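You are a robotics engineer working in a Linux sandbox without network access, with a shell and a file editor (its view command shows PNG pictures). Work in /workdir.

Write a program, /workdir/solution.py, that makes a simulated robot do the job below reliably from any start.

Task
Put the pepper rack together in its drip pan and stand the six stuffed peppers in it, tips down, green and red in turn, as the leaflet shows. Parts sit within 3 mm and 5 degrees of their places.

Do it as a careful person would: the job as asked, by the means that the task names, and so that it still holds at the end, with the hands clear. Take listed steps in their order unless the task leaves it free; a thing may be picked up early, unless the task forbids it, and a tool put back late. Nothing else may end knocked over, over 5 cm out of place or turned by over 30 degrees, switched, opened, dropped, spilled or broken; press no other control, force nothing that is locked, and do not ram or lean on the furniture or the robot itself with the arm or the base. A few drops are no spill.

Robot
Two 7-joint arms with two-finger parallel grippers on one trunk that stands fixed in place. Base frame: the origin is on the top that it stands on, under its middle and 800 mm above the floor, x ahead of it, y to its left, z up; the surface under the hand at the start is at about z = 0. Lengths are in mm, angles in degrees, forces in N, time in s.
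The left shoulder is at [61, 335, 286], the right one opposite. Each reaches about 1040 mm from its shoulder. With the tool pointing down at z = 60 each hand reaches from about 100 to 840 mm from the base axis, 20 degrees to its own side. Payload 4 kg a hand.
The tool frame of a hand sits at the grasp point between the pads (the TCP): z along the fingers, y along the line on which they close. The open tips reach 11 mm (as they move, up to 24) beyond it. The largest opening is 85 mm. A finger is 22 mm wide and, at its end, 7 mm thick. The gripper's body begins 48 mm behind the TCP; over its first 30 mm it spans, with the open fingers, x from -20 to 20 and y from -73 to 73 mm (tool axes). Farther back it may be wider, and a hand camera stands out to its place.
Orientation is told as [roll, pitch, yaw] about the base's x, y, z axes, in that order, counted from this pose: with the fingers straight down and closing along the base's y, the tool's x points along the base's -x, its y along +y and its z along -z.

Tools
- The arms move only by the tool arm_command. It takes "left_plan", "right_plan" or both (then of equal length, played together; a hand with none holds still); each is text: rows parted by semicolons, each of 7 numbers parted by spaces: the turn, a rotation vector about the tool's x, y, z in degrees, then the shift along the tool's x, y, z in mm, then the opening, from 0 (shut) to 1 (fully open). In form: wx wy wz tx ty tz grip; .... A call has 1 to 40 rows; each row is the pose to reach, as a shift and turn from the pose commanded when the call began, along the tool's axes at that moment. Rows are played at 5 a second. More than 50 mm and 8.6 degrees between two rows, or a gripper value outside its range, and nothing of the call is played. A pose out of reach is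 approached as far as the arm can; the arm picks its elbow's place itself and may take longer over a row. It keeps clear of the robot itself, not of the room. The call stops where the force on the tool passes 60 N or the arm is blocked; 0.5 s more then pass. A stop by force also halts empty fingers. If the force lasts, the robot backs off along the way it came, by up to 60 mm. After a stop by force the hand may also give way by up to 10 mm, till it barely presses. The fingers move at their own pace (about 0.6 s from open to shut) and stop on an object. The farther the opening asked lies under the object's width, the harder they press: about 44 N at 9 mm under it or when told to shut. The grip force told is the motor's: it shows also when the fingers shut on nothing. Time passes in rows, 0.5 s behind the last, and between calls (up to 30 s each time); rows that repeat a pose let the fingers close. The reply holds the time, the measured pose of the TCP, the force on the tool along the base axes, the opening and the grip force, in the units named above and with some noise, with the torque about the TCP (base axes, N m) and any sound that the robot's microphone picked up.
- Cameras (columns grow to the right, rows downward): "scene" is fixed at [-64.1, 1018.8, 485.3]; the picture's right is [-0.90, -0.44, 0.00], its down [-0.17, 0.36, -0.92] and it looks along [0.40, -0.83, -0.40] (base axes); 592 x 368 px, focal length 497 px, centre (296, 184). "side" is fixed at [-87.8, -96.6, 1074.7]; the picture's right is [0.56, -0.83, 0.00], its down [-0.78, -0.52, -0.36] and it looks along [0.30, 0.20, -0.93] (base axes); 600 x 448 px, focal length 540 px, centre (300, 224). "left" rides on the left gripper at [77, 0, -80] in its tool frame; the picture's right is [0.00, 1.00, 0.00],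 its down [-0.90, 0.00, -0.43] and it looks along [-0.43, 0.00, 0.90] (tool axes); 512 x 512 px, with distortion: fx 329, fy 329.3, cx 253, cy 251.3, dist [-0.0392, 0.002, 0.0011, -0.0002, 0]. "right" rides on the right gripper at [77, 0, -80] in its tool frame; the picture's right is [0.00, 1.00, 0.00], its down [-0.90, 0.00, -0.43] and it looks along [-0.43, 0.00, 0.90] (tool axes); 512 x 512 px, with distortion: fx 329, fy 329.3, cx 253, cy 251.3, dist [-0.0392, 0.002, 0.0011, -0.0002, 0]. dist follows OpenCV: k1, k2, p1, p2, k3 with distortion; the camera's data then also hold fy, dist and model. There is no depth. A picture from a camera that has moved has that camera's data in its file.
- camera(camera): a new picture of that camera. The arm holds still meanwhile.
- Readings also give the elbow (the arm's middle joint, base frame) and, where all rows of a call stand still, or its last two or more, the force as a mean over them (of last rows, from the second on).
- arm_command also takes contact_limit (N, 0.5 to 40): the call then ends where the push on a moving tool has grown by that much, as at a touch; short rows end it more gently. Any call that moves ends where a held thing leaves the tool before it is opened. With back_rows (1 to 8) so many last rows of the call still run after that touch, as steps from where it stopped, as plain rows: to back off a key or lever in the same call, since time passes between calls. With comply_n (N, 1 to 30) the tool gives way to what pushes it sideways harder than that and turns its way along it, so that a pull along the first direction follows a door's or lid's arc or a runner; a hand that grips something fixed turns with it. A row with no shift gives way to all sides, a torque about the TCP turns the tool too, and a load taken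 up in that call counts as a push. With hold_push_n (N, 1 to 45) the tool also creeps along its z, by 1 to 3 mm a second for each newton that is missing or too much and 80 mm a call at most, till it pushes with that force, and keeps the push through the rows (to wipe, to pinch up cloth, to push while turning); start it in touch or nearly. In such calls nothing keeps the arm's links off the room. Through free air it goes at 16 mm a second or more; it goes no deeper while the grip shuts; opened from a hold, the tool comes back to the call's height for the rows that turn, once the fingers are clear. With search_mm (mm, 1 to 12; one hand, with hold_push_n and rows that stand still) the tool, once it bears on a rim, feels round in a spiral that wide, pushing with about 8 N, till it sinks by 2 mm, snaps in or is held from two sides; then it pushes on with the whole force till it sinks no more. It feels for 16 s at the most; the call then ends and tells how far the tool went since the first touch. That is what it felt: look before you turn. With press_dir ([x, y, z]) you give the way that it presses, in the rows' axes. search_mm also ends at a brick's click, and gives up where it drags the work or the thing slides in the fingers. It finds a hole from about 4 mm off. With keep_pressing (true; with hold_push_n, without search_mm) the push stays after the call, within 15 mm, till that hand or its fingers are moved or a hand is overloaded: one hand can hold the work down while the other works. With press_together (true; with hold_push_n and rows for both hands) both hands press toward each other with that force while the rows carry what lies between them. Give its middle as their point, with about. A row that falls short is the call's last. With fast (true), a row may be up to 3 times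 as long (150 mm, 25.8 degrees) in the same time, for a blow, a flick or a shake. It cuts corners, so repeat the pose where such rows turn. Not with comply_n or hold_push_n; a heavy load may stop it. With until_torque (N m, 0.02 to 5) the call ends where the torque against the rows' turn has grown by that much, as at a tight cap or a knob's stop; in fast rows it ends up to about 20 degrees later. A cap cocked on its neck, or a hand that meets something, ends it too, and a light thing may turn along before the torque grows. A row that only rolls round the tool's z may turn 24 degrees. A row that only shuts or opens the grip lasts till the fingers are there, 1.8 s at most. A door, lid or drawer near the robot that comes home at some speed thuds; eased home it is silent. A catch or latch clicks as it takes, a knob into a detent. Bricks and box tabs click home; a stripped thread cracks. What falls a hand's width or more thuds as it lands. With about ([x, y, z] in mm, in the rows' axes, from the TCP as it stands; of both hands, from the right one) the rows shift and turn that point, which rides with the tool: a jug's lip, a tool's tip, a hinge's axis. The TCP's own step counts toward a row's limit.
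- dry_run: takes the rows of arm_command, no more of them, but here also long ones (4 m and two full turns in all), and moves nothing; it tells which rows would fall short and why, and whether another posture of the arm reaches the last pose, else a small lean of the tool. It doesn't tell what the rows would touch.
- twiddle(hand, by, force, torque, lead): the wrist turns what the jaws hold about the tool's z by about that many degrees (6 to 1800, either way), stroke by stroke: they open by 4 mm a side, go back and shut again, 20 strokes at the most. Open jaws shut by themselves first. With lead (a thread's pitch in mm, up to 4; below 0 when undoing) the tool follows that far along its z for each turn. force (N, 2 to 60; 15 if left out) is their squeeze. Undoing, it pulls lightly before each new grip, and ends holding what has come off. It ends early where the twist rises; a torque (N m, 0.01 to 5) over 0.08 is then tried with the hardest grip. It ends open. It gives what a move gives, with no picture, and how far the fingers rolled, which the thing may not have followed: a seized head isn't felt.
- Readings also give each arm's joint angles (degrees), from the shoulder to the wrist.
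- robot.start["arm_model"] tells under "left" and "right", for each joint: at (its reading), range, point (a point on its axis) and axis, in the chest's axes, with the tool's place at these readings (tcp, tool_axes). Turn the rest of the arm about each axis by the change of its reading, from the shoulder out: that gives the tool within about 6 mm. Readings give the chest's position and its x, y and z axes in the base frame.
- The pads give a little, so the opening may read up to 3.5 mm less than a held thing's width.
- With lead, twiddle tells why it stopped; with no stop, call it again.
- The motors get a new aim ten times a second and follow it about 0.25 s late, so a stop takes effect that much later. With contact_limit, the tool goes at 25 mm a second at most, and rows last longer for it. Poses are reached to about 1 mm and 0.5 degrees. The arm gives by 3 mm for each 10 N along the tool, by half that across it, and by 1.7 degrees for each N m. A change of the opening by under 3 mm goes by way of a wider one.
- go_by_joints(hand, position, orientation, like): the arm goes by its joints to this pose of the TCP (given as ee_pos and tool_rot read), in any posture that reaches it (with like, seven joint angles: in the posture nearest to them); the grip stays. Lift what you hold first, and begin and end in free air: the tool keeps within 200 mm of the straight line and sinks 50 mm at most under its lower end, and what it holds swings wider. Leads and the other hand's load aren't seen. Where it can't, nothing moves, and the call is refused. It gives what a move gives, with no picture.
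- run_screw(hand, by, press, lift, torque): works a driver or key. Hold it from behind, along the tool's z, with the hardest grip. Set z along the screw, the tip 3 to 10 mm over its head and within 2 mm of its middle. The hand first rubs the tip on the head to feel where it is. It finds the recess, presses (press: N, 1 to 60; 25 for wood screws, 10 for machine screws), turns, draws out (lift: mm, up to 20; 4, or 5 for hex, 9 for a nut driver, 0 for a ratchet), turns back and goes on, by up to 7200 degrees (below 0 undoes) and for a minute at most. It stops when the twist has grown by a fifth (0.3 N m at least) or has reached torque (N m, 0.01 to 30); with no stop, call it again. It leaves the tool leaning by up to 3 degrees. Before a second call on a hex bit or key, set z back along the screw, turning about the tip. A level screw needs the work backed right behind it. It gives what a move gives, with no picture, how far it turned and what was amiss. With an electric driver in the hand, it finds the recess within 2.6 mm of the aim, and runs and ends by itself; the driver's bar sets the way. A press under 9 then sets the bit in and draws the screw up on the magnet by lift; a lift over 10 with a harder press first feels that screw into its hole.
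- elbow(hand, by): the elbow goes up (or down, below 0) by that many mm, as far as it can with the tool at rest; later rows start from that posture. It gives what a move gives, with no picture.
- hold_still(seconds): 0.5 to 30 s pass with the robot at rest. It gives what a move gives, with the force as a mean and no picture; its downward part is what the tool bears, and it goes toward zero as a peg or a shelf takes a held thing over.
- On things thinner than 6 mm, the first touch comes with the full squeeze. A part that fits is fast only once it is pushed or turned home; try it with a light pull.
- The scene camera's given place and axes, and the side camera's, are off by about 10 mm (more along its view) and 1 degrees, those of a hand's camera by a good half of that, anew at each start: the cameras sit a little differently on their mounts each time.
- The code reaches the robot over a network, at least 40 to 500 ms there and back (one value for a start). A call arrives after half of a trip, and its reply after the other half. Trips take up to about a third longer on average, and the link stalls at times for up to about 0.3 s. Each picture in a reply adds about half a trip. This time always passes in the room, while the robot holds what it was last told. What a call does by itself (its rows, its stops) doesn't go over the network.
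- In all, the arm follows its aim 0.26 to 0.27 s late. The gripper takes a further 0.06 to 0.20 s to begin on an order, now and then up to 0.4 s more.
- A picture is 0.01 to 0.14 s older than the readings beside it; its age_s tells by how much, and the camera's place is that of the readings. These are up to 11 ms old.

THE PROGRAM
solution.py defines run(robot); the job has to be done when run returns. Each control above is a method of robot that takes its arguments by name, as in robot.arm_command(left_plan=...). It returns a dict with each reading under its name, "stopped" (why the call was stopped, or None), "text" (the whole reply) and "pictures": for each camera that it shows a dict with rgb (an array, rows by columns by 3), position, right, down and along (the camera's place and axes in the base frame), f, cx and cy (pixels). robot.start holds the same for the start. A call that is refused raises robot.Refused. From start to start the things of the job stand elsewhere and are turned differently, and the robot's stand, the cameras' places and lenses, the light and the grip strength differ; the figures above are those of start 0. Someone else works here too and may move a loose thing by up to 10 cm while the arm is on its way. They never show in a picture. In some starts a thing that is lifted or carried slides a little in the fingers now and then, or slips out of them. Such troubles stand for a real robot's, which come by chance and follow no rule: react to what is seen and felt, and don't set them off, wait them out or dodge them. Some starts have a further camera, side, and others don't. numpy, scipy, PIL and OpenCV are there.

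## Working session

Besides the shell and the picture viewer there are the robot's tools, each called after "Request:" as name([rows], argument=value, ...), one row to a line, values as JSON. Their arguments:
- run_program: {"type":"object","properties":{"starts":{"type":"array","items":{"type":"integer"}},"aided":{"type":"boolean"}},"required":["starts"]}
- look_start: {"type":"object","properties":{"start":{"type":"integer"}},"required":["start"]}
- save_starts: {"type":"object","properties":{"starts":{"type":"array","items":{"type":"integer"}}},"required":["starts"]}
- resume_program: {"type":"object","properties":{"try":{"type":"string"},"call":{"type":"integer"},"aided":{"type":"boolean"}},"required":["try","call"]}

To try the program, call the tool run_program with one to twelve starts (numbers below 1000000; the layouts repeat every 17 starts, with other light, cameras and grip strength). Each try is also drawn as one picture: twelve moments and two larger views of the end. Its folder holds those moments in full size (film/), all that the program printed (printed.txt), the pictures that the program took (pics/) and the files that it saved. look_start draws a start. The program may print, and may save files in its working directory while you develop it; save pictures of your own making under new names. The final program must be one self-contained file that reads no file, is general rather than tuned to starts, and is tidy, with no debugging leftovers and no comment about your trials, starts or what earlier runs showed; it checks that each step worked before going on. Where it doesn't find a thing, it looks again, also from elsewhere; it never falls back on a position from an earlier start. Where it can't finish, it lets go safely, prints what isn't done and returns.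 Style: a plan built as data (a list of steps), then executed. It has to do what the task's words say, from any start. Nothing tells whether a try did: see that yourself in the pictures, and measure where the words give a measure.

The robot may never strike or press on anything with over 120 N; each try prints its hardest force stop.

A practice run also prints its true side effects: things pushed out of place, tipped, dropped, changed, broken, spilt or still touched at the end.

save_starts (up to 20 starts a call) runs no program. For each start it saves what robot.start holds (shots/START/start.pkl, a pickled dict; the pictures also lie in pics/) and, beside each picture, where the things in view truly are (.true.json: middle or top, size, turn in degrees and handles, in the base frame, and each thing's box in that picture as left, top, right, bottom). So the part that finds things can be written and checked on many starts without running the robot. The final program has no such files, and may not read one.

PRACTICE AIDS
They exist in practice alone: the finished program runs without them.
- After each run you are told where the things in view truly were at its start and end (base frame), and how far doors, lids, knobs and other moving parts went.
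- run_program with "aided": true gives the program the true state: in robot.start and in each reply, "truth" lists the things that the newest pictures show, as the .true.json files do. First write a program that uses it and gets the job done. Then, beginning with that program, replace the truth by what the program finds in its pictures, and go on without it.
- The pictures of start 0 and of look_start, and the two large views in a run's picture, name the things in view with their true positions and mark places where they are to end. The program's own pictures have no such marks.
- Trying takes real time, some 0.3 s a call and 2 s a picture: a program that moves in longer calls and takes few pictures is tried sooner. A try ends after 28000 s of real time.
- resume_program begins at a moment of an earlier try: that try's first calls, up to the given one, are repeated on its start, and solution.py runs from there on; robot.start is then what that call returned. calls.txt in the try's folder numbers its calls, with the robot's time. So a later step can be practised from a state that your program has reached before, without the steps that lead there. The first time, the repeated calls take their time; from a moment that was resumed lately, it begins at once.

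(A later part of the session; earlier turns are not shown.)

```bash
cd /workdir && cat src/60_search.py src/70_table.py
```

```text
# ---------------------------------------------------------------------------------------------
# Searching the table
# ---------------------------------------------------------------------------------------------

CELL = 2.5
MAP_X, MAP_Y = np.arange(40, 840, CELL), np.arange(-700, 760, CELL)
EDGE_BINS = 8


def colour_classes(rgb):
    red, green, blue = np.moveaxis(rgb, -1, 0)
    total = np.maximum(red + green + blue, 1)
    warmth, share = (red - blue) / total, (green - blue) / np.maximum(red - blue, 1)
    grey = (np.abs(warmth) < 0.11) & (green < 1.15 * red)
    return {"wood": (warmth > 0.14) & (share > 0.25) & (share < 0.6) & (red < 1.9 * green),
            "grey": grey, "dark": grey & (total < 270), "pale": grey & (total > 330),
            "green": (green > 1.1 * red) & (green > 1.2 * blue),
            "red": (red > 1.65 * green) & (share < 0.13) & (red > 50),
            "bacon": (warmth > 0.08) & (red > 140) & (share > 0.11) & (share < 0.31)}


def bright_lines(rgb):
    return np.clip(cv2.morphologyEx(rgb[..., 2].copy(), cv2.MORPH_TOPHAT, np.ones((5, 5))) / 50, 0, 1)


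def edge_classes(rgb):
    """For each of some directions: how clearly an edge faces that way."""
    smooth = cv2.GaussianBlur(rgb, (0, 0), 0.6)
    along_x, along_y = (cv2.Sobel(smooth, cv2.CV_32F, *order) / 8 for order in ((0, 1), (1, 0)))
    doubled = ((along_x + 1j * along_y) ** 2).mean(axis=2)
    strength = np.clip(np.abs(doubled) ** 0.5 / 5 - 0.4, 0, 1)
    return {index: strength * np.cos(np.angle(doubled) - 2 * np.pi * index / EDGE_BINS) for index in range(EDGE_BINS)}


def edge_bin(angles):
    return np.round(np.asarray(angles) / 180 * EDGE_BINS).astype(int) % EDGE_BINS


class TopView:
    """Pictures laid onto a level plane, as maps of colour classes and of edge directions."""

    def __init__(self, pictures, height, hidden_by=()):
        self.height = height
        points = np.dstack(np.meshgrid(MAP_X, MAP_Y, [height], indexing="ij"))
        sums, weights = {}, 1e-9
        for picture in pictures:
            pixels = np.clip(picture.project(points), -9, 999)
            seen = picture.sample(picture.free_view(hidden_by), pixels)
            weight = seen * (300 / np.linalg.norm(points - picture.camera[:3, 3], axis=2)).astype(np.float32) ** 6
            rgb = picture.sample(picture.rgb, pixels)
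            for name, layer in {**colour_classes(rgb), **edge_classes(rgb), "line": bright_lines(rgb)}.items():
                sums[name] = sums.get(name, 0) + weight * layer
            weights = weights + weight
        self.layers = {name: (layer / weights).astype(np.float32) for name, layer in sums.items()}

    def search(self, pattern, yaws, least, count=1, near=None):
        """The poses where a pattern scores best, and no less than some least score: anywhere, or near a point.

        A pattern lists (layer, weight, points). Points on the layer "edge" carry the angle of their normal.
        """
        border = int(max(np.linalg.norm(points[:, :2], axis=1).max() for _, _, points in pattern) / CELL) + 2
        padded = {name: np.pad(cv2.GaussianBlur(layer, (0, 0), 0.7), border) for name, layer in self.layers.items()}
        best, best_yaw = np.zeros((2, len(MAP_X), len(MAP_Y)), np.float32)
        for yaw in yaws:
            score = np.zeros_like(best)
            for layer, weight, points in pattern:
                cells = np.round(carry(turn(yaw * Z), points)[:, :2] / CELL).astype(int) + border
                names = edge_bin(points[:, 2] + yaw) if layer == "edge" else [layer] * len(points)
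                total = np.zeros_like(best)
                for name, (row, column) in zip(names, cells):
                    total += padded[name][row:row + len(MAP_X), column:column + len(MAP_Y)]
                score += total * (weight / len(points))
            best_yaw[score > best] = yaw
            best = np.maximum(best, score)
        if near is not None:
            best[np.hypot(MAP_X[:, None] - near[0], MAP_Y - near[1]) > 70] = 0
        poses = []
        while len(poses) < count and best.max() >= least:
            row, column = np.unravel_index(best.argmax(), best.shape)
            poses.append(place(MAP_X[row], MAP_Y[column], self.height, best_yaw[row, column]))
            cv2.circle(best, (int(column), int(row)), int(27 / CELL), 0, -1)
        return poses

    def far_edge(self):
        """How far ahead the table top reaches, at the least, where its end is in sight."""
        wood = cv2.blur(self.layers["wood"], (41, 3)) > 0.6
        ends = MAP_X[::-1][wood[::-1].argmax(axis=0)]
        return float(np.percentile(ends[wood.any(axis=0) & (np.abs(MAP_Y + 150) < 250)], 60))


def frame_points(length, width, spacing=14.0):
    """Points round a rectangle, each with the angle of its normal."""
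    xs, ys = (np.linspace(-side / 2, side / 2, int(side / spacing) + 2)[1:-1] for side in (length, width))
    return np.r_[grid(xs, (-width / 2, width / 2), [90]), grid((-length / 2, length / 2), ys, [0])]


def slab_pattern(layer, length, width):
    return [(layer, 0.5, frame_points(length - 14, width - 14)), ("wood", 0.5, frame_points(length + 16, width + 16))]


def pepper_pattern(colour):
    """A pepper lying with the middle of its bacon band at the origin and its stem end towards -y."""
    return [(colour, 0.45, np.r_[grid((-5, 0, 5), (17, 23, 29), [0]), grid([0], [35], [0])]),
            (colour, 0.3, grid((-8, 0, 8), (-17, -22), [0])),
            ("bacon", 0.25, grid((-10, 0, 10), (-5, 0, 5), [0])),
            (colour, -0.4, np.r_[grid((-9, 0, 9), (-4, 4, -35), [0]), grid((-17, 17), (23, 35), [0])])]


PLATE_PATTERN = [("edge", 0.5, np.c_[np.concatenate([ring(13.5, 0, 8) + x * X for x in HOLES])[:, :2], np.arange(48) * 45]),
                 ("edge", 0.25, frame_points(276, 56)),
                 ("grey", 0.25, grid(np.linspace(-130, 130, 11), (-21, 21), [0]))]
FLAT_LEG_PATTERN = [("edge", 0.5, np.r_[grid((-23, 23), range(-18, 30, 8), [0]), grid(range(-16, 17, 8), [32], [90])]),
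                    ("edge", 0.3, np.r_[grid((-19, -15, 15, 19), [-24], [90]), grid((-11, 11), (-28, -32), [0]),
                                        grid((-3, 3), [-40], [90])]),
                    ("grey", 0.2, np.r_[grid((-17, 0, 17), (-18, 4, 26), [0]), grid((-4, 4), [-31], [0])])]
EDGEWISE_LEG_PATTERN = [("line", 1.0, grid([0], range(-24, 25, 6), [0])), ("line", -0.7, grid([0], (-66, -58, 36, 44), [0])),
                        ("edge", 0.3, grid((-3, 3), range(-24, 25, 8), [0])), ("edge", -0.3, grid((-3, 3), (-60, 40), [0]))]
LEAFLET_PATTERN = [("pale", 0.4, grid((8, 16), np.linspace(-200, 200, 21), [0])),
                   ("wood", 0.4, grid([-7], np.linspace(-200, 200, 21), [0])),
                   ("wood", 0.2, grid((0, 8), (-224, 224), [0]))]


@dataclass
class Clue:
    """How to find a kind of thing: by a level pattern at some height, on which the thing has a certain pose.

    A part that has strayed may have the pattern at other heights, and tilted about its x and y axes.
    """
    kind: Kind
    pattern: list
    height: float
    yaws: range
    least: float
    pose: np.ndarray
    play: tuple
    colour: str = ""
    count: int = 1
    stray_heights: tuple = ()
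    stray_tilts: tuple = ()
    shape: Shape = None

    def guesses(self, pictures, hidden_by=(), near=None):
        spots = TopView(pictures, self.height, hidden_by).search(self.pattern, self.yaws, self.least, self.count, near)
        return [Thing(self.kind, spot @ self.pose, self.colour) for spot in spots]

    def refit(self, pose, pictures, hidden_by=(), reaches=(8, 5, 3, 2), play=None):
        return fit_shape(self.shape or self.kind.shape, pose, pictures, play or self.play, reaches, hidden_by, inverse(self.pose))

    def locate(self, near, pictures, hidden_by):
        """The best fit, in any pose near some point, to close pictures from several sides."""
        poses = []
        for picture in pictures:
            eye = picture.camera[:3, 3]
            for thing in self.guesses([picture], hidden_by, near)[:2]:
                spot = thing.pose @ inverse(self.pose)
                ray = (eye - spot[:3, 3]) / (eye[2] - self.height)
                poses += [shift((height - self.height) * ray) @ spot @ turn((*tilt, 0)) @ self.pose
                          for height, tilt in product(self.stray_heights, self.stray_tilts)]
        masks = [picture.free_view(hidden_by) for picture in pictures]
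        poses.sort(key=lambda pose: -closeness(self.shape or self.kind.shape, pose, pictures, masks))
        play = (8, 8 * (self.kind is not PEPPER), 5, 5, 5, 5)
        return best_of([self.refit(pose, pictures, hidden_by, (10, 6, 4, 3, 2), play) for pose in poses[:12]])


ON_THE_TABLE = (0, 0, 3, 6, 6, 0)
PAN_CLUE = Clue(PAN, slab_pattern("dark", 296, 116), 12, range(0, 180, 3), 0.6, shift(-12 * Z), ON_THE_TABLE)
RACK_BOARD_CLUE = Clue(RACK_BOARD, slab_pattern("pale", 290, 220), 8, range(0, 180, 3), 0.6, shift(-8 * Z), ON_THE_TABLE)
PEPPER_BOARD_CLUE = Clue(PEPPER_BOARD, slab_pattern("pale", 250, 250), 8, range(0, 90, 3), 0.6, shift(-8 * Z), ON_THE_TABLE)
LEAFLET_CLUE = Clue(LEAFLET, LEAFLET_PATTERN, 0, range(-44, 45, 2), 0.4, np.eye(4), ON_THE_TABLE)
FLAT_LEG_CLUE = Clue(LEG, FLAT_LEG_PATTERN, 10, range(0, 360, 5), 0.3, LYING @ shift(0, -2, -32), (0, 0, 4, 4, 4, 0), count=3,
                     stray_heights=(4, 8, 12, 18, 25, 32), stray_tilts=tuple(product((0, -15, 15), repeat=2)),
                     shape=LYING_LEG)
EDGEWISE_LEG_CLUE = Clue(LEG, EDGEWISE_LEG_PATTERN, 50, range(0, 360, 5), 0.25, LYING @ turn(90 * Z) @ shift(-23, 0, -28),
                         (2, 2, 4, 4, 4, 2), count=2, stray_heights=(46, 51, 56, 62),
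                         stray_tilts=tuple(product((0, -15, 15, -30, 30), (0, -20, 20))), shape=EDGEWISE_LEG)
PLATE_CLUES = [Clue(PLATE, PLATE_PATTERN, height, range(0, 180, 2), 0.3, np.eye(4), (2, 2, 2, 5, 5, 5), count=2,
                    stray_heights=(height - 7, height, height + 7), stray_tilts=tuple(product((0, -15, 15), (0, -6, 6, -13, 13))))
               for height in (17, 35, 53, 71)]
PEPPER_CLUES = [Clue(PEPPER, pepper_pattern(colour), 22, range(0, 360, 10), 0.4, LYING @ shift(-11 * Z), (2, 0, 8, 4, 4, 0.7),
                     colour, 3, (17, 21, 25, 33, 45, 60, 72, 80), tuple((tilt, 0) for tilt in (0, -15, 15, -35, 35)))
                for colour in ("green", "red")]
PART_CLUES = [FLAT_LEG_CLUE, *PLATE_CLUES, *PEPPER_CLUES]


def nearest_turn(pose, like):
    """Of a pose and its half turn about z, the one that is turned more like another."""
    return pose if pose[:3, 0] @ like[:3, 0] >= 0 else pose @ HALF_TURN


# ---------------------------------------------------------------------------------------------
# Setting the cameras true
# ---------------------------------------------------------------------------------------------

def adjust_mounts(landmarks, sightings, reach):
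    """Move the cameras on their mounts, and the landmarks on the table, till the sighted edges agree.

    A sighting is a landmark and its match in a picture.
    """
    arms = list(dict.fromkeys(match.picture.arm for _, match in sightings))
    play = np.r_[np.tile([1, 1, 1, 6, 6, 10], len(arms)), np.tile([0, 0, 3, 10, 10, 0], len(landmarks))]

    def posed(values):
        changes = [twist(six) for six in (values * play).reshape(-1, 6)]
        return ({arm: CAMERA_MOUNT @ change for arm, change in zip(arms, changes)},
                {thing: thing.pose @ change for thing, change in zip(landmarks, changes[len(arms):])})

    def residuals(values):
        mounts, poses = posed(values)
        return np.concatenate([match.gaps(poses[thing], match.picture.tool @ mounts[match.picture.arm]) * match.weights
                               for thing, match in sightings])

    start = np.concatenate([untwist(inverse(CAMERA_MOUNT) @ arm.mount) for arm in arms])
    values = np.r_[start / play[:len(start)], np.zeros(6 * len(landmarks))]
    mounts, poses = posed(narrow_down(residuals, values, reach))
    for arm, mount in mounts.items():
        arm.mount = mount
    for thing, pose in poses.items():
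        thing.pose = pose


def calibrate_cameras(pan, boards, pictures):
    """Find how the hand cameras truly sit, from pictures of the pan and the boards."""
    sightings = []
    for picture in pictures:
        fit = fit_shape(PAN.shape, pan.pose, [picture], (2, 2, 4, 10, 10, 20), (30, 20, 12, 6, 3, 2))
        if fit.good(0.55, 120):
            sightings.append((pan, Match(picture, PAN.shape, fit.pose, 2, picture.free_view())))
    if any(sum(match.picture.arm is picture.arm for _, match in sightings) < 2 for picture in pictures):
        raise Trouble("the pan was not seen well enough to set the cameras true")
    adjust_mounts([pan], sightings, 30)
    for reach in (10, 5, 3, 2):
        sightings = [(thing, Match(picture, thing.kind.shape, thing.pose, reach, picture.free_view()))
                     for thing in (pan, *boards) for picture in pictures]
        sightings = [(thing, match) for thing, match in sightings if len(match.points) > 25]
        adjust_mounts([pan, *boards], sightings, reach)
    shares = [match.agreeing(pan.pose) / match.count for thing, match in sightings if thing is pan and match.count > 120]
    if min(shares) < 0.4:
        raise Trouble("the pictures of the pan do not agree")


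# ---------------------------------------------------------------------------------------------
# What is known about the table
# ---------------------------------------------------------------------------------------------

NEAREST_WALL = 610.0
LEAFLET_ZONE = block((470, 900), (80, 900), (0, 275))
WORK_ZONE = block((100, 900), (-600, 700), (0, 80))
IN_A_HOLDER = (2, 0, 1, 0.5, 1.5, 0)
SEATED_LOOKS = {LEG: (LEG_TOP, (2, 0.3, 0.3, 0.7, 0.5, 1)),
                PLATE: (PLATE_FACE, (0.5, 1, 0.7, 2, 1.5, 4)),
                PEPPER: (PEPPER_TOP, (0, 0, 0, 3, 3, 2))}
SEAT_TOLERANCE = 4.0
SEAT_TILT = 5.0


def solids_of(things):
    return [solid for thing in things for solid in thing.solids()]


def pepper_colour(pictures, points):
    """Which of the peppers' colours shows most where some points lie."""
    samples = np.concatenate([picture.sample(picture.rgb, picture.project(points)[None]) for picture in pictures])
    classes = colour_classes(samples)
    return max(("green", "red"), key=lambda colour: classes[colour].mean())


class Table:
    """The things as last seen. The parts in the rack are kept by their seats, posed in the pan's frame."""

    def __init__(self):
        self.pan = self.rack_board = self.pepper_board = self.leaflet = None
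        self.wall = NEAREST_WALL
        self.loose, self.placed = [], {}
        self.stocked_holders = list(HOLDERS)

    def boards(self):
        return [board for board in (self.rack_board, self.pepper_board) if board]

    def rack(self, but=None):
        return [Thing(seat.kind, self.pan.pose @ pose, seat.colour) for seat, pose in self.placed.items() if seat is not but]

    def furniture(self):
        wall = block((self.wall, 1500), (-1500, 1500), (0, 900))
        return [wall, *(self.leaflet.boxes() if self.leaflet else [LEAFLET_ZONE])]

    def obstacles(self, but=None):
        if self.pan is None:
            return [WORK_ZONE]
        things = [self.pan, *self.boards(), *self.rack(), *(part for part in self.loose if part.sure or part.kind is not LEG)]
        return [box for thing in things if thing is not but for box in thing.boxes()]

    def covers(self, but=None):
        """The solids of the parts that may hide something."""
        return solids_of([*self.rack(), *(part for part in self.loose if part.sure and part is not but)])

    def ground(self, point):
        """The height of what a thing would lie on at some point."""
        spot = np.r_[point[:2], 1, 0][None]
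        return max([0.0] + [2 * base.kind.boxes[0].half[2] for base in (self.pan, *self.boards())
                            if base.boxes()[0].gap(spot) < 0])

    def target(self, seat):
        """Where a part has to go: peppers go by the plate as it sits."""
        in_pan = seat.pose
        if seat.kind is PEPPER:
            in_pan = self.placed[PLATE_SEAT] @ inverse(PLATE_SEAT.pose) @ seat.pose
        return self.pan.pose @ in_pan

    def missing(self, like):
        """How many parts of some sort are neither in the rack nor known for sure."""
        return len(alike(SEATS, like)) - len(alike(self.placed, like)) - sum(part.sure for part in alike(self.loose, like))

    def remove(self, part):
        self.loose.remove(part)
        if part.kind is LEG and self.rack_board:
            self.stocked_holders = [holder for holder in self.stocked_holders
                                    if distance(self.rack_board.pose @ holder, part.pose) > 10]

    # From high up

    def _find(self, clue, known, pictures):
        hidden_by = solids_of(picture.arm.other.carried() for picture in pictures[:1] if picture.arm.other.load)
        for thing in clue.guesses(pictures, hidden_by):
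            pose = clue.refit(thing.pose, pictures, hidden_by, (12, 8, 5, 3)).pose
            return replace(thing, pose=nearest_turn(pose, known.pose) if known else pose)
        return None

    def find_pan(self, pictures):
        pan = self._find(PAN_CLUE, self.pan, pictures)
        if pan is None:
            raise Trouble("the pan is not in sight")
        self.pan = pan

    def find_fixtures(self, pictures):
        """Find the pan, the boards, the leaflet and the wall."""
        self.find_pan(pictures)
        self.rack_board = self._find(RACK_BOARD_CLUE, self.rack_board, pictures) or self.rack_board
        self.pepper_board = self._find(PEPPER_BOARD_CLUE, self.pepper_board, pictures) or self.pepper_board
        if self.leaflet is None:
            self.leaflet = next(iter(LEAFLET_CLUE.guesses(pictures)), None)
            self.wall = max(NEAREST_WALL, TopView(pictures, 0).far_edge() - 10)

    def find_parts(self, pictures):
        """Find the parts that are not in the rack."""
        self.loose = []
        hidden_by = self.covers() + (self.leaflet.solids() if self.leaflet else [])
        if self.missing(PLATE_SEAT):
            fit = best_of([clue.refit(part.pose, pictures, hidden_by)
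                           for clue in PLATE_CLUES for part in clue.guesses(pictures, hidden_by)])
            self._add(Thing(PLATE, fit.pose), fit, 0.9)
        for clue in filter(self.missing, PEPPER_CLUES):
            for part in clue.guesses(pictures, hidden_by):
                part.pose[2, 3] = self.ground(part.pose[:3, 3]) + PEPPER_RADIUS
                self._add(part, clue.refit(part.pose, pictures, self.covers()), 0.75)
        if self.rack_board and self.missing(FLAT_LEG_CLUE):
            self._find_legs_in_holders(pictures)
        if self.missing(FLAT_LEG_CLUE) > 0:
            self.loose += [replace(part, sure=False) for part in FLAT_LEG_CLUE.guesses(pictures, hidden_by)]

    def _add(self, part, fit, agreement=np.inf):
        note("found", part.colour, part.kind.name, fmt(fit.pose), fit)
        if fit.good(0.25, 8):
            self.loose.append(replace(part, pose=fit.pose, sure=fit.good(agreement, 20)))

    def _find_legs_in_holders(self, pictures):
        def fits_on(board):
            return [fit_shape(STANDING_LEG, board @ holder, pictures, (0.5, 0, 0.5, 0.5, 0.5, 0), (3, 2), self.covers())
                    for holder in HOLDERS]

        board = self.rack_board
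        if len(self.stocked_holders) == len(HOLDERS):
            board.pose = max(board.pose, board.pose @ HALF_TURN,
                             key=lambda pose: sum((fit.agreement - 0.5) * fit.count for fit in fits_on(pose)) + 8 * pose[0, 1])
        for holder, fit in zip(HOLDERS, fits_on(board.pose)):
            stocked = any(holder is other for other in self.stocked_holders)
            note("holder", stocked, fit)
            if stocked or fit.agreement > 0.45 or fit.count < 8:
                self.loose.append(Thing(LEG, board.pose @ holder, sure=stocked))

    # From close by

    def locate(self, part, pictures):
        """Find how a doubtful part truly lies, if it is there at all."""
        if part.kind is LEG and slope(part.pose) < 45:
            fit = fit_shape(STANDING_LEG, part.pose, pictures, IN_A_HOLDER, (5, 3, 2), self.covers())
        else:
            fit = best_of([clue.locate(part.middle(), pictures, self.covers()) for clue in alike(PART_CLUES, part)])
        note("locate", part.kind.name, fmt(part.pose), "->", fmt(fit.pose), fit)
        lying_leg = part.kind is LEG and slope(part.pose) > 45
        if fit.good(0.75 if lying_leg else 0.65):
            part.pose, part.sure = fit.pose, True
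            if lying_leg:
                self._settle(part, pictures)

    def _resting(self, leg, inset):
        """The pose in which a lying leg, less some inset, rests on whatever is under it."""
        points = carry(leg.pose, np.r_[grid(np.linspace(inset - 23, 23 - inset, 16), [0], np.linspace(inset, 56 - inset, 19)),
                                       grid((inset - 9, 0, 9 - inset), [0], np.linspace(58, LEG_HEIGHT - inset, 5))])
        levels = np.arange(0, 50, 0.25)
        probes = np.pad(points[:, None] * (X + Y) + levels[:, None] * Z, [(0, 0), (0, 0), (0, 1)])[:, :, None]
        solid = np.min([box.gap(probes) for box in (TABLE_TOP, *self.obstacles(leg))], axis=0) <= 0
        heights = (levels * solid * (levels < points[:, 2:] + 6)).max(axis=1)
        middle = carry(leg.pose, 31 * Z)
        *slopes, height = linprog(Z, -((points - middle) * (X + Y) + Z), -heights, bounds=(None, None)).x
        normal = unit(Z - np.r_[slopes, 0]) * np.sign(leg.pose[2, 1])
        tipping = turn(np.degrees(np.cross(leg.pose[:3, 1], normal)))
        return shift(*middle[:2], height + 2) @ tipping @ shift(-middle) @ leg.pose

    def _settle(self, leg, pictures):
        """Correct the height and the tilt of a lying leg, which pictures tell only roughly."""
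        fit = best_of([FLAT_LEG_CLUE.refit(self._resting(leg, inset), pictures, self.covers(leg), (3, 2))
                       for inset in (1, 3.5)])
        note("settled", fmt(fit.pose), "roll %.1f" % np.degrees(np.arcsin(fit.pose[2, 0])), fit)
        if fit.good(0.65):
            leg.pose = fit.pose

    def confirm(self, part, picture):
        """Measure a loose part anew from where the hand hovers over it."""
        if part.kind is LEG and slope(part.pose) < 45:
            fit = fit_shape(STANDING_LEG, part.pose, [picture], IN_A_HOLDER, (5, 3, 2))
        elif part.kind is PEPPER and slope(part.pose) < 45:
            fit = fit_shape(PEPPER_TOP, part.pose, [picture], SEATED_LOOKS[PEPPER][1])
        else:
            fit = alike(PART_CLUES, part)[0].refit(part.pose, [picture], self.covers(part), (12, 8, 5, 3, 2))
        note("confirm", part.kind.name, fmt(part.pose), "->", fmt(fit.pose), fit)
        skin = carry(fit.pose, np.r_[grid((-4, 0, 4), [0], (-8, -14, -20)), ring(12.3, 35, 8)])
        if fit.count >= 12 and (not fit.good(0.5, 12) or distance(fit.pose, part.pose) > 10
                                or part.colour and pepper_colour([picture], skin) != part.colour):
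            self.remove(part)
            raise Trouble(f"the {part.kind.name} is no longer where it was")
        part.pose = fit.pose

    def sight_pan(self, pictures, hidden_by=(), tolerance=6.0):
        fit = PAN_CLUE.refit(self.pan.pose, pictures, solids_of([*self.rack(), *self.loose]) + list(hidden_by))
        note("confirm pan", fmt(self.pan.pose), "->", fmt(fit.pose), fit)
        if not fit.good(0.55) or distance(fit.pose, self.pan.pose) > tolerance:
            raise Trouble("the pan is no longer where it was")
        return fit.pose

    def measure(self, seat, pictures, hidden_by=()):
        """The fit of a part that may sit in a seat."""
        shape, play = SEATED_LOOKS[seat.kind]
        covers = {LEG: [part for part in self.loose if part.kind is PLATE],
                  PLATE: [thing for thing in self.rack() if thing.kind is PEPPER], PEPPER: []}[seat.kind]
        fit = fit_shape(shape, self.target(seat), pictures, play, (6, 4, 3, 2), solids_of(covers) + list(hidden_by))
        note("measure", seat.kind.name, fmt(inverse(self.target(seat)) @ fit.pose), fit)
        return fit

    def _check(self, seat, pictures):
        """Keep a seat's part if it sits as it should, or can't be seen. Any other part there counts as loose."""
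        fit = best_of([self.measure(seat, [picture]) for picture in pictures])
        if fit.count < 12:
            return
        there, error = fit.good(0.6, 12), inverse(self.target(seat)) @ fit.pose
        colour = seat.colour and pepper_colour(pictures, carry(fit.pose, ring(12.3, 37, 16)))
        if there or seat in self.placed:
            self.loose = [part for part in self.loose if part.kind is not seat.kind or distance(part.pose, fit.pose) > 20]
        if there and colour == seat.colour and np.abs(error[:3, 3]).max() <= SEAT_TOLERANCE and slope(error) <= SEAT_TILT:
            self.placed[seat] = inverse(self.pan.pose) @ fit.pose
        elif self.placed.pop(seat, None) is not None or there:
            self.loose.append(Thing(seat.kind, fit.pose, colour, sure=there and seat.kind is PEPPER))

    def inspect(self, pictures):
        """Find out which seats hold their parts. A plate that sits well has both legs under it."""
        self.pan.pose = self.sight_pan(pictures)
        self._check(PLATE_SEAT, pictures)
        if PLATE_SEAT in self.placed:
            self.placed = {seat: seat.pose for seat in LEG_SEATS} | self.placed
        else:
            self.placed = {seat: pose for seat, pose in self.placed.items() if seat.kind is LEG}
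        for seat in PEPPER_SEATS if PLATE_SEAT in self.placed else LEG_SEATS:
            self._check(seat, pictures)
```

```bash
cd /workdir && cat src/80_job.py src/90_plan.py
```

```text
# ---------------------------------------------------------------------------------------------
# The job
# ---------------------------------------------------------------------------------------------

SURVEY_SPOTS = [(370, -290), (400, 30), (370, 370)]
SURVEY_SHIFTS = [(0, 0), (-60, 50), (60, -60), (-70, -90), (50, 80)]
ALL_ROUND = range(0, 360, 30)
OTHER_SIDE = np.array([180, 160, 200, 135, 225, 90, 270])
HOVER = 60.0
MEETING_HEIGHT = 110.0
IN_HAND_PLAY = (1, 8, 1, 5, 0.5, 5)
SLIDES = [np.array([0, swing, 0, across, 0, out]) for swing, across, out in product((-10, 0, 10), (-5, 0, 5), (0, 6))]
MISHAPS_WITH_ONE_HOLD = 3
SPIRAL = np.tile(ring(1, 0, 8), (3, 1)) * np.linspace(1, 2.6, 24)[:, None]
SWEEP = ring(4.5, 0, 28)[:, 1:2] * X


@dataclass
class Offer:
    """The tool poses (in a part's frame) by which a hand might take the part with some grip, and their costs."""
    arm: Arm
    part: Thing
    grip: Grip
    tools: np.ndarray
    costs: np.ndarray

    def courses(self):
        return [[raised(self.part.pose @ tool, height) for height in (HOVER, HOVER / 2, 0)] for tool in self.tools]


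class Job:
    def __init__(self, robot):
        self.left, self.right = self.arms = Arm(robot, "left"), Arm(robot, "right")
        self.left.other, self.right.other = self.right, self.left
        self.table = Table()
        self.surveys, self.overview = 0, []
        self.mishaps, self.tried_grasps = 0, []

    # Getting about

    def planner(self, arm, but=None, **options):
        return Planner(arm, self.table.furniture(), self.table.obstacles(but), **options)

    def reach(self, arm, courses, extra_costs=0.0, **options):
        """Take an arm to the start of the best course, the other arm making way if it is free to and hinders."""
        if arm.other.load is None or arm.load is not None:
            costs, postures = self.planner(arm, alone=True, **options).rate(courses)
            costs = costs + extra_costs
            if not np.isfinite(costs).any():
                raise NoWay(f"the {arm.name} arm cannot reach its goal")
            if (self.planner(arm, **options).rate(courses)[0] + extra_costs).min() < costs.min() + 1.5:
                with suppress(NoWay):
                    return self.planner(arm, **options).travel(courses, extra_costs)
            self.park(arm.other, arm.balls(postures[costs.argmin()]))
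        return self.planner(arm, **options).travel(courses, extra_costs)

    def park(self, arm, clear_of=None):
        """Take an arm to its own side, where it is also well clear of some balls."""
        side, planner = (1 if arm is self.left else -1), self.planner(arm)
        spots = grid((260, 360), side * np.array([400, 480, 580]), (170 if arm.load else 300, 420))
        tools = np.array([place(*spot, yaw) @ TOOL_DOWN for spot, yaw in product(spots, range(0, 360, 45))])
        costs = (tools[:, 2, 3] + np.abs(tools[:, 1, 3])) / 100
        if clear_of is not None:
            room = [gap_between(arm.balls(posture)[12:], clear_of) for posture in planner.rate(tools[:, None])[1]]
            costs += np.maximum(110 - np.array(room), 0) / 8
        planner.travel(tools[:, None], costs)

    def loaded_arm(self):
        return next((arm for arm in self.arms if arm.load), None)

    # Looking

    def onlooker(self, point):
        """The arm to look at a point with: the nearer one, if its hand is empty."""
        nearer = self.left if point[1] > -150 else self.right
        return nearer.other if nearer.load else nearer

    def view(self, arm, target, reaches, yaws, slants, veers=(0,)):
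        """A picture of a point, from the handiest viewpoint that the other arm does not block.

        The first reach and slant are liked best, and so is a viewpoint that does not veer from its yaw.
        """
        arm.set_fingers(FULL_OPENING)
        choices = np.array(list(product(reaches, yaws, veers, slants)), float)
        tools = np.array([viewpoint(target, reach, yaw + veer, slant) for reach, yaw, veer, slant in choices])
        costs = np.abs(choices - choices[0]) @ (1 / 30, 0, 1 / 5, 1 / 10)
        if arm.other.load:
            eyes = (tools @ arm.mount)[:, None, :3, 3]
            sight = np.pad(eyes + np.linspace(0, 0.85, 12)[:, None] * (target - eyes), [(0, 0), (0, 0), (0, 1)])
            costs = costs + np.maximum(25 - gap_between(sight, arm.other.balls()), 0) / 3
        self.reach(arm, tools[:, None], costs)
        return arm.look()

    def views(self, arm, target, reaches, yaws, slants):
        """Yields a picture of a point, and then one from the other side."""
        yield self.view(arm, target, reaches, yaws, slants)
        yield self.view(arm, target, reaches, heading(arm.pose @ TOOL_DOWN) + OTHER_SIDE, slants)

    def rack_yaws(self):
        """The yaws of viewpoints that have the whole length of the pan across the picture."""
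        return heading(self.table.pan.pose) + np.add.outer((90, 270), (0, -15, 15)).ravel()

    def survey(self):
        """Look the whole table over from high up, each time from other places."""
        offset = SURVEY_SHIFTS[self.surveys % len(SURVEY_SHIFTS)]
        self.surveys += 1
        self.overview = [self.view(self.onlooker(spot), np.r_[spot, 0], (480, 440), ALL_ROUND, (5, 15))
                         for spot in np.add(SURVEY_SPOTS, offset)]
        self.table.find_fixtures(self.overview)
        self.table.find_parts(self.overview)

    def calibrate(self):
        """Look at the pan with each hand from two sides, and set both cameras true by it."""
        pictures = list(self.overview)
        for arm in (self.right, self.left):
            pictures += self.views(arm, self.table.pan.pose[:3, 3], (260, 300), self.rack_yaws(), (8, 15, 25))
        calibrate_cameras(self.table.pan, self.table.boards(), pictures)
        self.table.find_parts(self.overview)
        note("mounts", [untwist(inverse(CAMERA_MOUNT) @ arm.mount) for arm in self.arms], fmt(self.table.pan.pose))

    def inspect(self):
        """See what sits in the rack. What seems to have left it is looked for from the other side too."""
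        table, pictures = self.table, []
        middle, placed, loose = carry(table.pan.pose, 50 * Z), table.placed, table.loose
        for picture in self.views(self.onlooker(middle), middle, (270, 310), self.rack_yaws(), (8, 15, 25)):
            pictures.append(picture)
            table.placed, table.loose = dict(placed), list(loose)
            table.inspect(pictures)
            if set(placed) <= set(table.placed):
                break

    def study_doubtful(self, seat):
        """Look closely at doubtful parts for a seat while any is unaccounted for, and strike off the rest."""
        for part in alike(self.table.loose, seat):
            if not part.sure and self.table.missing(seat) > 0:
                middle = part.middle()
                with suppress(NoWay):
                    pictures = list(self.views(self.onlooker(middle), middle, (240, 280, 330), ALL_ROUND, (22, 12, 32)))
                    self.table.locate(part, pictures)
            if not part.sure:
                self.table.remove(part)

    def measure_load(self, arm, pictures):
        """Find how the part truly sits in the hand."""
        part, pads = arm.carried(), inverse(arm.load.pose) @ shift(12 * Z)
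        fit = fit_shape(part.kind.shape, part.pose, pictures, IN_HAND_PLAY, (5, 3, 2), axes=pads)
        if not fit.good(0.8):
            guesses = [part.pose @ pads @ twist(slide) @ inverse(pads) for slide in SLIDES]
            slid = best_of([fit_shape(part.kind.shape, guess, pictures, IN_HAND_PLAY, (10, 6, 3, 2), axes=pads)
                            for guess in guesses])
            note("slides", fit, slid)
            fit = slid if merit(slid) > merit(fit) + 0.06 else fit
        note("load", part.kind.name, untwist(inverse(pads) @ inverse(part.pose) @ fit.pose @ pads), fit)
        if not fit.good(0.45):
            raise Trouble(f"the {part.kind.name} cannot be made out in the {arm.name} hand")
        arm.load.pose = inverse(arm.pose) @ fit.pose

    # Taking hold and letting go

    def close_on(self, arm, part, grip, tool):
        """Bring open fingers from a hover round a part, and shut them on it."""
        arm.set_fingers(grip.opening)
        arm.grip, arm.way_out, grasp = grip, [arm.aim], part.pose @ tool
        touched = arm.feel(grasp @ shift(grip.farther * Z), force=5 if grip.farther else 7)
        miss = (inverse(grasp) @ arm.pose)[:3, 3]
        if touched and miss[2] < -3:
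            raise Trouble(f"the fingers met something on their way to the {part.kind.name}")
        arm.set_fingers(grip.squeeze)
        if abs(arm.width - grip.width) > 2.5:
            raise Trouble(f"the fingers did not get hold of the {part.kind.name}")
        arm.load = replace(part, pose=inverse(tool @ shift(miss * (X + Z))))

    def seating_courses(self, seat, load):
        """The ways to lower a part, held in a certain way, into its seat."""
        tools = [self.table.target(seat) @ turn(spin * Z) @ inverse(load.pose) for spin in seat.kind.seat_turns]
        return [[raised(tool, seat.kind.clearance), tool] for tool in tools]

    def offer(self, arm, part, grip, seat):
        """The plainest new ways in which a grip finds room round a part. A top grip must also reach the seat."""
        tools, costs = grip.choices()
        grasps = part.pose @ tools
        for tried in self.tried_grasps:
            costs += 10 * np.exp(-np.linalg.norm((grasps - tried)[:, :3, 3], axis=1) / 8)
        usable = (grasps[:, 2, 2] < -0.4) & (self.planner(arm, part, grip=grip).hand_room(grasps) > 0.3)
        best = np.flatnonzero(usable)[np.argsort(costs[usable])[:30]]
        tools, costs = tools[best], costs[best]
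        if grip is part.kind.top_grip:
            loads = [replace(part, pose=inverse(tool)) for tool in tools]
            costs += [self.planner(arm, part, grip=grip, load=load, alone=True)
                      .rate(self.seating_courses(seat, load))[0].min() for load in loads]
        return Offer(arm, part, grip, tools, costs)

    def price(self, offer):
        """Low for the plain grips, for the hand that suits the grip, and for a part that lies in the rack's way."""
        arm, part, grip = offer.arm, offer.part, offer.grip
        if not len(offer.tools):
            return np.inf
        rating = self.planner(arm, part, grip=grip, alone=True).rate(offer.courses())[0] + offer.costs
        return (rating.min() + 10 * ((arm is self.left) != (grip is part.kind.top_grip))
                + 30 * (grip in part.kind.spare_grips) + min(distance(part.pose, self.table.pan.pose), 200) / 5)

    def pick(self, seat):
        """Take up the handiest part for a seat. Returns the arm that holds it."""
        self.study_doubtful(seat)
        offers = [self.offer(arm, part, grip, seat) for arm, part in product(self.arms, alike(self.table.loose, seat))
                  for grip in part.kind.grips()]
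        if not offers:
            raise Trouble(f"no {seat.colour} {seat.kind.name} is in sight")
        offer = min(offers, key=self.price)
        arm, part, grip = offer.arm, offer.part, offer.grip
        if not len(offer.tools):
            raise Trouble(f"the fingers find no room round the {part.kind.name}")
        arm.set_fingers(FULL_OPENING)
        tool = offer.tools[self.reach(arm, offer.courses(), offer.costs, but=part, grip=grip)]
        self.table.confirm(part, arm.look())
        self.tried_grasps.append(part.pose @ tool)
        arm.move(raised(part.pose @ tool, HOVER - 15))
        self.close_on(arm, part, grip, tool)
        self.table.remove(part)
        self.mishaps, arm.way_out = 0, [raised(arm.aim, HOVER)]
        arm.back_out()
        return arm

    def meetings(self, giver):
        """Poses in which a part may be passed over, clear of the things and leaning towards the taker, and their costs."""
        spots = grid(range(240, 521, 70), range(-320, 241, 70), [0])
        things = [self.table.pan, *self.table.loose]
        room = np.min([box.gap(np.pad(spots, [(0, 0), (0, 1)])[:, None]) for thing in things for box in thing.boxes()], axis=0)
        costs = np.maximum(90 - room, 0) / 15 + np.linalg.norm(spots[:, :2] - giver.pose[:2, 3], axis=1) / 150
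        towards = 180 if giver is self.right else 0
        return zip(*[(place(*spots[index, :2], MEETING_HEIGHT, towards + swing) @ turn(tilt * X), costs[index])
                     for index, swing, tilt in product(np.argsort(costs)[:10], (-50, -25, 0, 25, 50), (42, 52))])

    def hand_over(self, giver):
        """Pass a part that was picked up lying to the other hand, which takes it by its top. Returns that arm."""
        taker, grip = giver.other, giver.load.kind.top_grip
        tools = [grip.tool(grip.depths[0], flip=flip) for flip in EITHER_WAY]

        def takings(pose, backs):
            return [[pose @ raised(tool, back) for back in backs] for tool in tools]

        meetings, costs = self.meetings(giver)
        courses = [course for meeting in meetings for course in takings(meeting, (HOVER, 0))]
        takes = self.planner(taker, grip=grip, alone=True).rate(courses)[0].reshape(-1, len(tools)).min(axis=1)
        self.reach(giver, [[meeting @ inverse(giver.load.pose)] for meeting in meetings], costs + takes)
        taker.set_fingers(FULL_OPENING)
        tool = tools[self.reach(taker, takings(giver.carried().pose, (HOVER, 40)), grip=grip)]
        self.measure_load(giver, [giver.look(), taker.look()])
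        part = giver.carried()
        taker.move(part.pose @ raised(tool, 35))
        self.close_on(taker, part, grip, tool)
        taker.way_out, giver.way_out = None, [giver.aim @ shift(-HOVER * Z)]
        giver.let_go()
        giver.back_out()
        return taker

    def set_aside(self, arm):
        """Lay the part in a hand down on a bare spot of the table, as flat as the hand can."""
        tools, costs = [], []
        for lean in (0, -20, 20, -40, 40, -60, 60):
            tool = TOOL_DOWN @ turn(lean * Y)
            corners = np.concatenate(replace(arm.load, pose=tool @ arm.load.pose).solids())
            resting = shift(-np.r_[corners[:, :2].mean(axis=0), corners[:, 2].min()]) @ tool
            for x, y, yaw in product(range(200, 541, 68), range(-480, 481, 80), range(0, 360, 45)):
                tools.append(place(x, y, 0, yaw) @ resting)
                costs.append(np.ptp(corners[:, 2]) / 4 + distance(tools[-1], arm.pose) / 150)
        balls = moved_balls(np.array(tools) @ arm.load.pose, arm.load.kind.balls)
        room = np.min([box.gap(balls) for box in self.table.obstacles()], axis=0)
        usable = (room > 5) & (self.planner(arm).hand_room(np.array(tools)) > 4)
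        costs = np.where(usable, costs + np.maximum(70 - room, 0) / 4, np.inf)
        best = np.argsort(costs)[:150]
        tool = tools[best[self.reach(arm, [[raised(tools[index], HOVER), tools[index]] for index in best], costs[best])]]
        arm.way_out = [arm.aim]
        arm.feel(raised(tool, -3), force=3)
        self.table.loose.append(replace(arm.carried(), sure=False))
        arm.let_go()
        arm.back_out()

    def fetch(self, seat):
        """Get a part for a seat into the top grip of a hand. Returns that arm."""
        for _ in range(3):
            arm = self.loaded_arm() or self.pick(seat)
            if alike([arm.load], seat) and arm.grip not in seat.kind.spare_grips and self.mishaps < MISHAPS_WITH_ONE_HOLD:
                return arm if arm.grip is seat.kind.top_grip else self.hand_over(arm)
            self.set_aside(arm)
        raise Trouble(f"the {seat.kind.name} cannot be held so as to seat it")

    # Seating

    def watch(self, arm, point, facing):
        """Pictures of a hand's work: its own, and one by the other hand from about some direction in the pan's frame."""
        yaws = heading(self.table.pan.pose) + np.add(facing, EITHER_WAY)
        side_view = self.view(arm.other, point, (290, 340, 400), yaws, (55, 45, 65, 35), (0, -12, 12, -25, 25, -45, 45))
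        return [arm.look(), side_view]

    def seat_leg(self, arm, seat):
        pictures = self.watch(arm, carry(arm.carried().pose, 20 * Z), 0)
        self.measure_load(arm, pictures)
        self.table.pan.pose = self.table.sight_pan(pictures, arm.carried().solids())
        tool = nearest_turn(self.table.target(seat), arm.carried().pose) @ inverse(arm.load.pose)
        arm.come_down(tool, SOCKET_TOP - PAN_FLOOR + 5)
        arm.feel(raised(tool, -5), force=6, step=2.5)
        note("leg ends", fmt(inverse(self.table.target(seat)) @ arm.carried().pose))
        arm.work_in(tool, SPIRAL, 6)
        if arm.pose[2, 3] > tool[2, 3] + 4:
            raise Trouble("the leg did not go home in its socket")

    def seat_plate(self, arm, seat):
        """A leg may lean in its socket. The sweep is wide enough to catch its tab even as it drags the tab along."""
        pan = self.table.pan.pose
        pictures = self.watch(arm, carry(pan, 60 * Z), 90)
        self.measure_load(arm, pictures)
        self.table.sight_pan(pictures[1:], arm.carried().solids(), 2.0)
        tool = nearest_turn(self.table.target(seat), arm.carried().pose) @ inverse(arm.load.pose)
        arm.come_down(tool, PAN_FLOOR + LEG_HEIGHT - PLATE_TOP + 7)
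        arm.feel(tool, force=2.5, step=2.0)
        note("plate felt", fmt(inverse(self.table.target(seat)) @ arm.carried().pose))
        arm.work_in(tool, SWEEP @ pan[:3, :3].T, 5)
        self.measure_load(arm, [arm.look(), arm.other.look()])
        note("plate ends", fmt(inverse(self.table.target(seat)) @ arm.carried().pose))
        if carry(arm.carried().pose, np.outer((-SLOT, SLOT), X))[:, 2].max() > PLATE_TOP + 6:
            raise Trouble("the plate did not go down over both tabs")
        arm.centre_load(self.table.target(seat))
        note("plate centred", fmt(inverse(self.table.target(seat)) @ arm.carried().pose))

    def seat_pepper(self, arm, seat):
        pictures = [arm.look()]
        self.measure_load(arm, pictures)
        hole, plate = self.table.target(seat), self.table.measure(PLATE_SEAT, pictures, arm.carried().solids())
        if plate.count >= 20:
            believed, hole = hole, plate.pose @ inverse(PLATE_SEAT.pose) @ seat.pose
            if not plate.good(0.55, 20) or distance(hole, believed) > 6:
                raise Trouble("the rack is no longer where it was")
        tool = hole @ turn(heading(inverse(hole) @ arm.carried().pose) * Z) @ inverse(arm.load.pose)
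        arm.move(raised(tool, 5 - PEPPER_TIP))
        arm.feel(raised(tool, 0.5), force=3, step=3.0)
        note("pepper ends", fmt(inverse(hole) @ arm.carried().pose))
        if arm.pose[2, 3] > tool[2, 3] + 10:
            raise Trouble("the pepper did not go into its hole")
        arm.centre_load(hole)
        note("pepper centred", fmt(inverse(hole) @ arm.carried().pose))

    def fill(self, seat):
        """Fetch a part, set it in its seat, and see that it sits there."""
        arm = self.fetch(seat)
        self.reach(arm, self.seating_courses(seat, arm.load))
        arm.way_out = [arm.aim]
        {LEG: self.seat_leg, PLATE: self.seat_plate, PEPPER: self.seat_pepper}[seat.kind](arm, seat)
        self.table.placed[seat] = inverse(self.table.pan.pose) @ self.table.target(seat)
        arm.way_out = [raised(arm.aim, HOVER)]
        arm.let_go()
        arm.back_out()
        self.inspect()
        if seat not in self.table.placed:
            raise Trouble(f"the {seat.kind.name} does not sit as it should")

    # Getting out of trouble

    def back_off(self):
        """Take both hands out of close work, an empty one first and with its fingers open."""
        for arm in sorted(self.arms, key=lambda arm: arm.load is not None):
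            if arm.load is None and arm.way_out:
                arm.let_go()
            arm.back_out()

    def recover(self):
        """Back off and look afresh: at the pan if a part is in hand, or else at everything."""
        self.mishaps += 1
        self.back_off()
        if arm := self.loaded_arm():
            self.park(arm)
            self.table.find_pan([self.view(arm.other, self.table.pan.pose[:3, 3], (420, 380), ALL_ROUND, (5, 15))])
        else:
            self.survey()

    def withdraw(self):
        """Lay down whatever is still held, and take the hands clear."""
        self.back_off()
        if arm := self.loaded_arm():
            self.set_aside(arm)
        for arm in self.arms:
            self.park(arm)


# ---------------------------------------------------------------------------------------------
# The plan
# ---------------------------------------------------------------------------------------------

ATTEMPTS = 9


@dataclass(eq=False)
class Step:
    name: str
    action: object
    seat: Seat = None


PLAN = [Step("find the pan and the parts", Job.survey),
        Step("set the cameras true", Job.calibrate),
        *[Step(f"stand leg {number} in its socket", Job.fill, seat) for number, seat in enumerate(LEG_SEATS, 1)],
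        Step("lay the plate over the tabs", Job.fill, PLATE_SEAT),
        *[Step(f"stand a {colour} pepper in hole {number}", Job.fill, seat) for colour in ("green", "red")
          for number, seat in enumerate(PEPPER_SEATS, 1) if seat.colour == colour],
        Step("take the hands clear", Job.withdraw)]


def run(robot):
    job = Job(robot)
    finished, failures, upset = set(), dict.fromkeys(PLAN, 0), False

    def open_steps():
        return [step for step in PLAN if (step.seat not in job.table.placed if step.seat else step not in finished)]

    while open_steps() and max(failures.values()) < ATTEMPTS:
        step = open_steps()[0]
        try:
            if upset:
                job.recover()
                if step.action not in (Job.survey, Job.calibrate):
                    job.inspect()
            else:
                note("==", step.name)
                step.action(job, *([step.seat] if step.seat else []))
                finished.add(step)
            upset = False
        except Trouble as trouble:
            print(f"{step.name}: {trouble}")
            note("!!", trouble)
            failures[step] += 1
            upset = True
    if open_steps():
        with suppress(Trouble):
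            job.withdraw()
            finished.add(PLAN[-1])
    for step in open_steps():
        print(f"not done: {step.name}")
```

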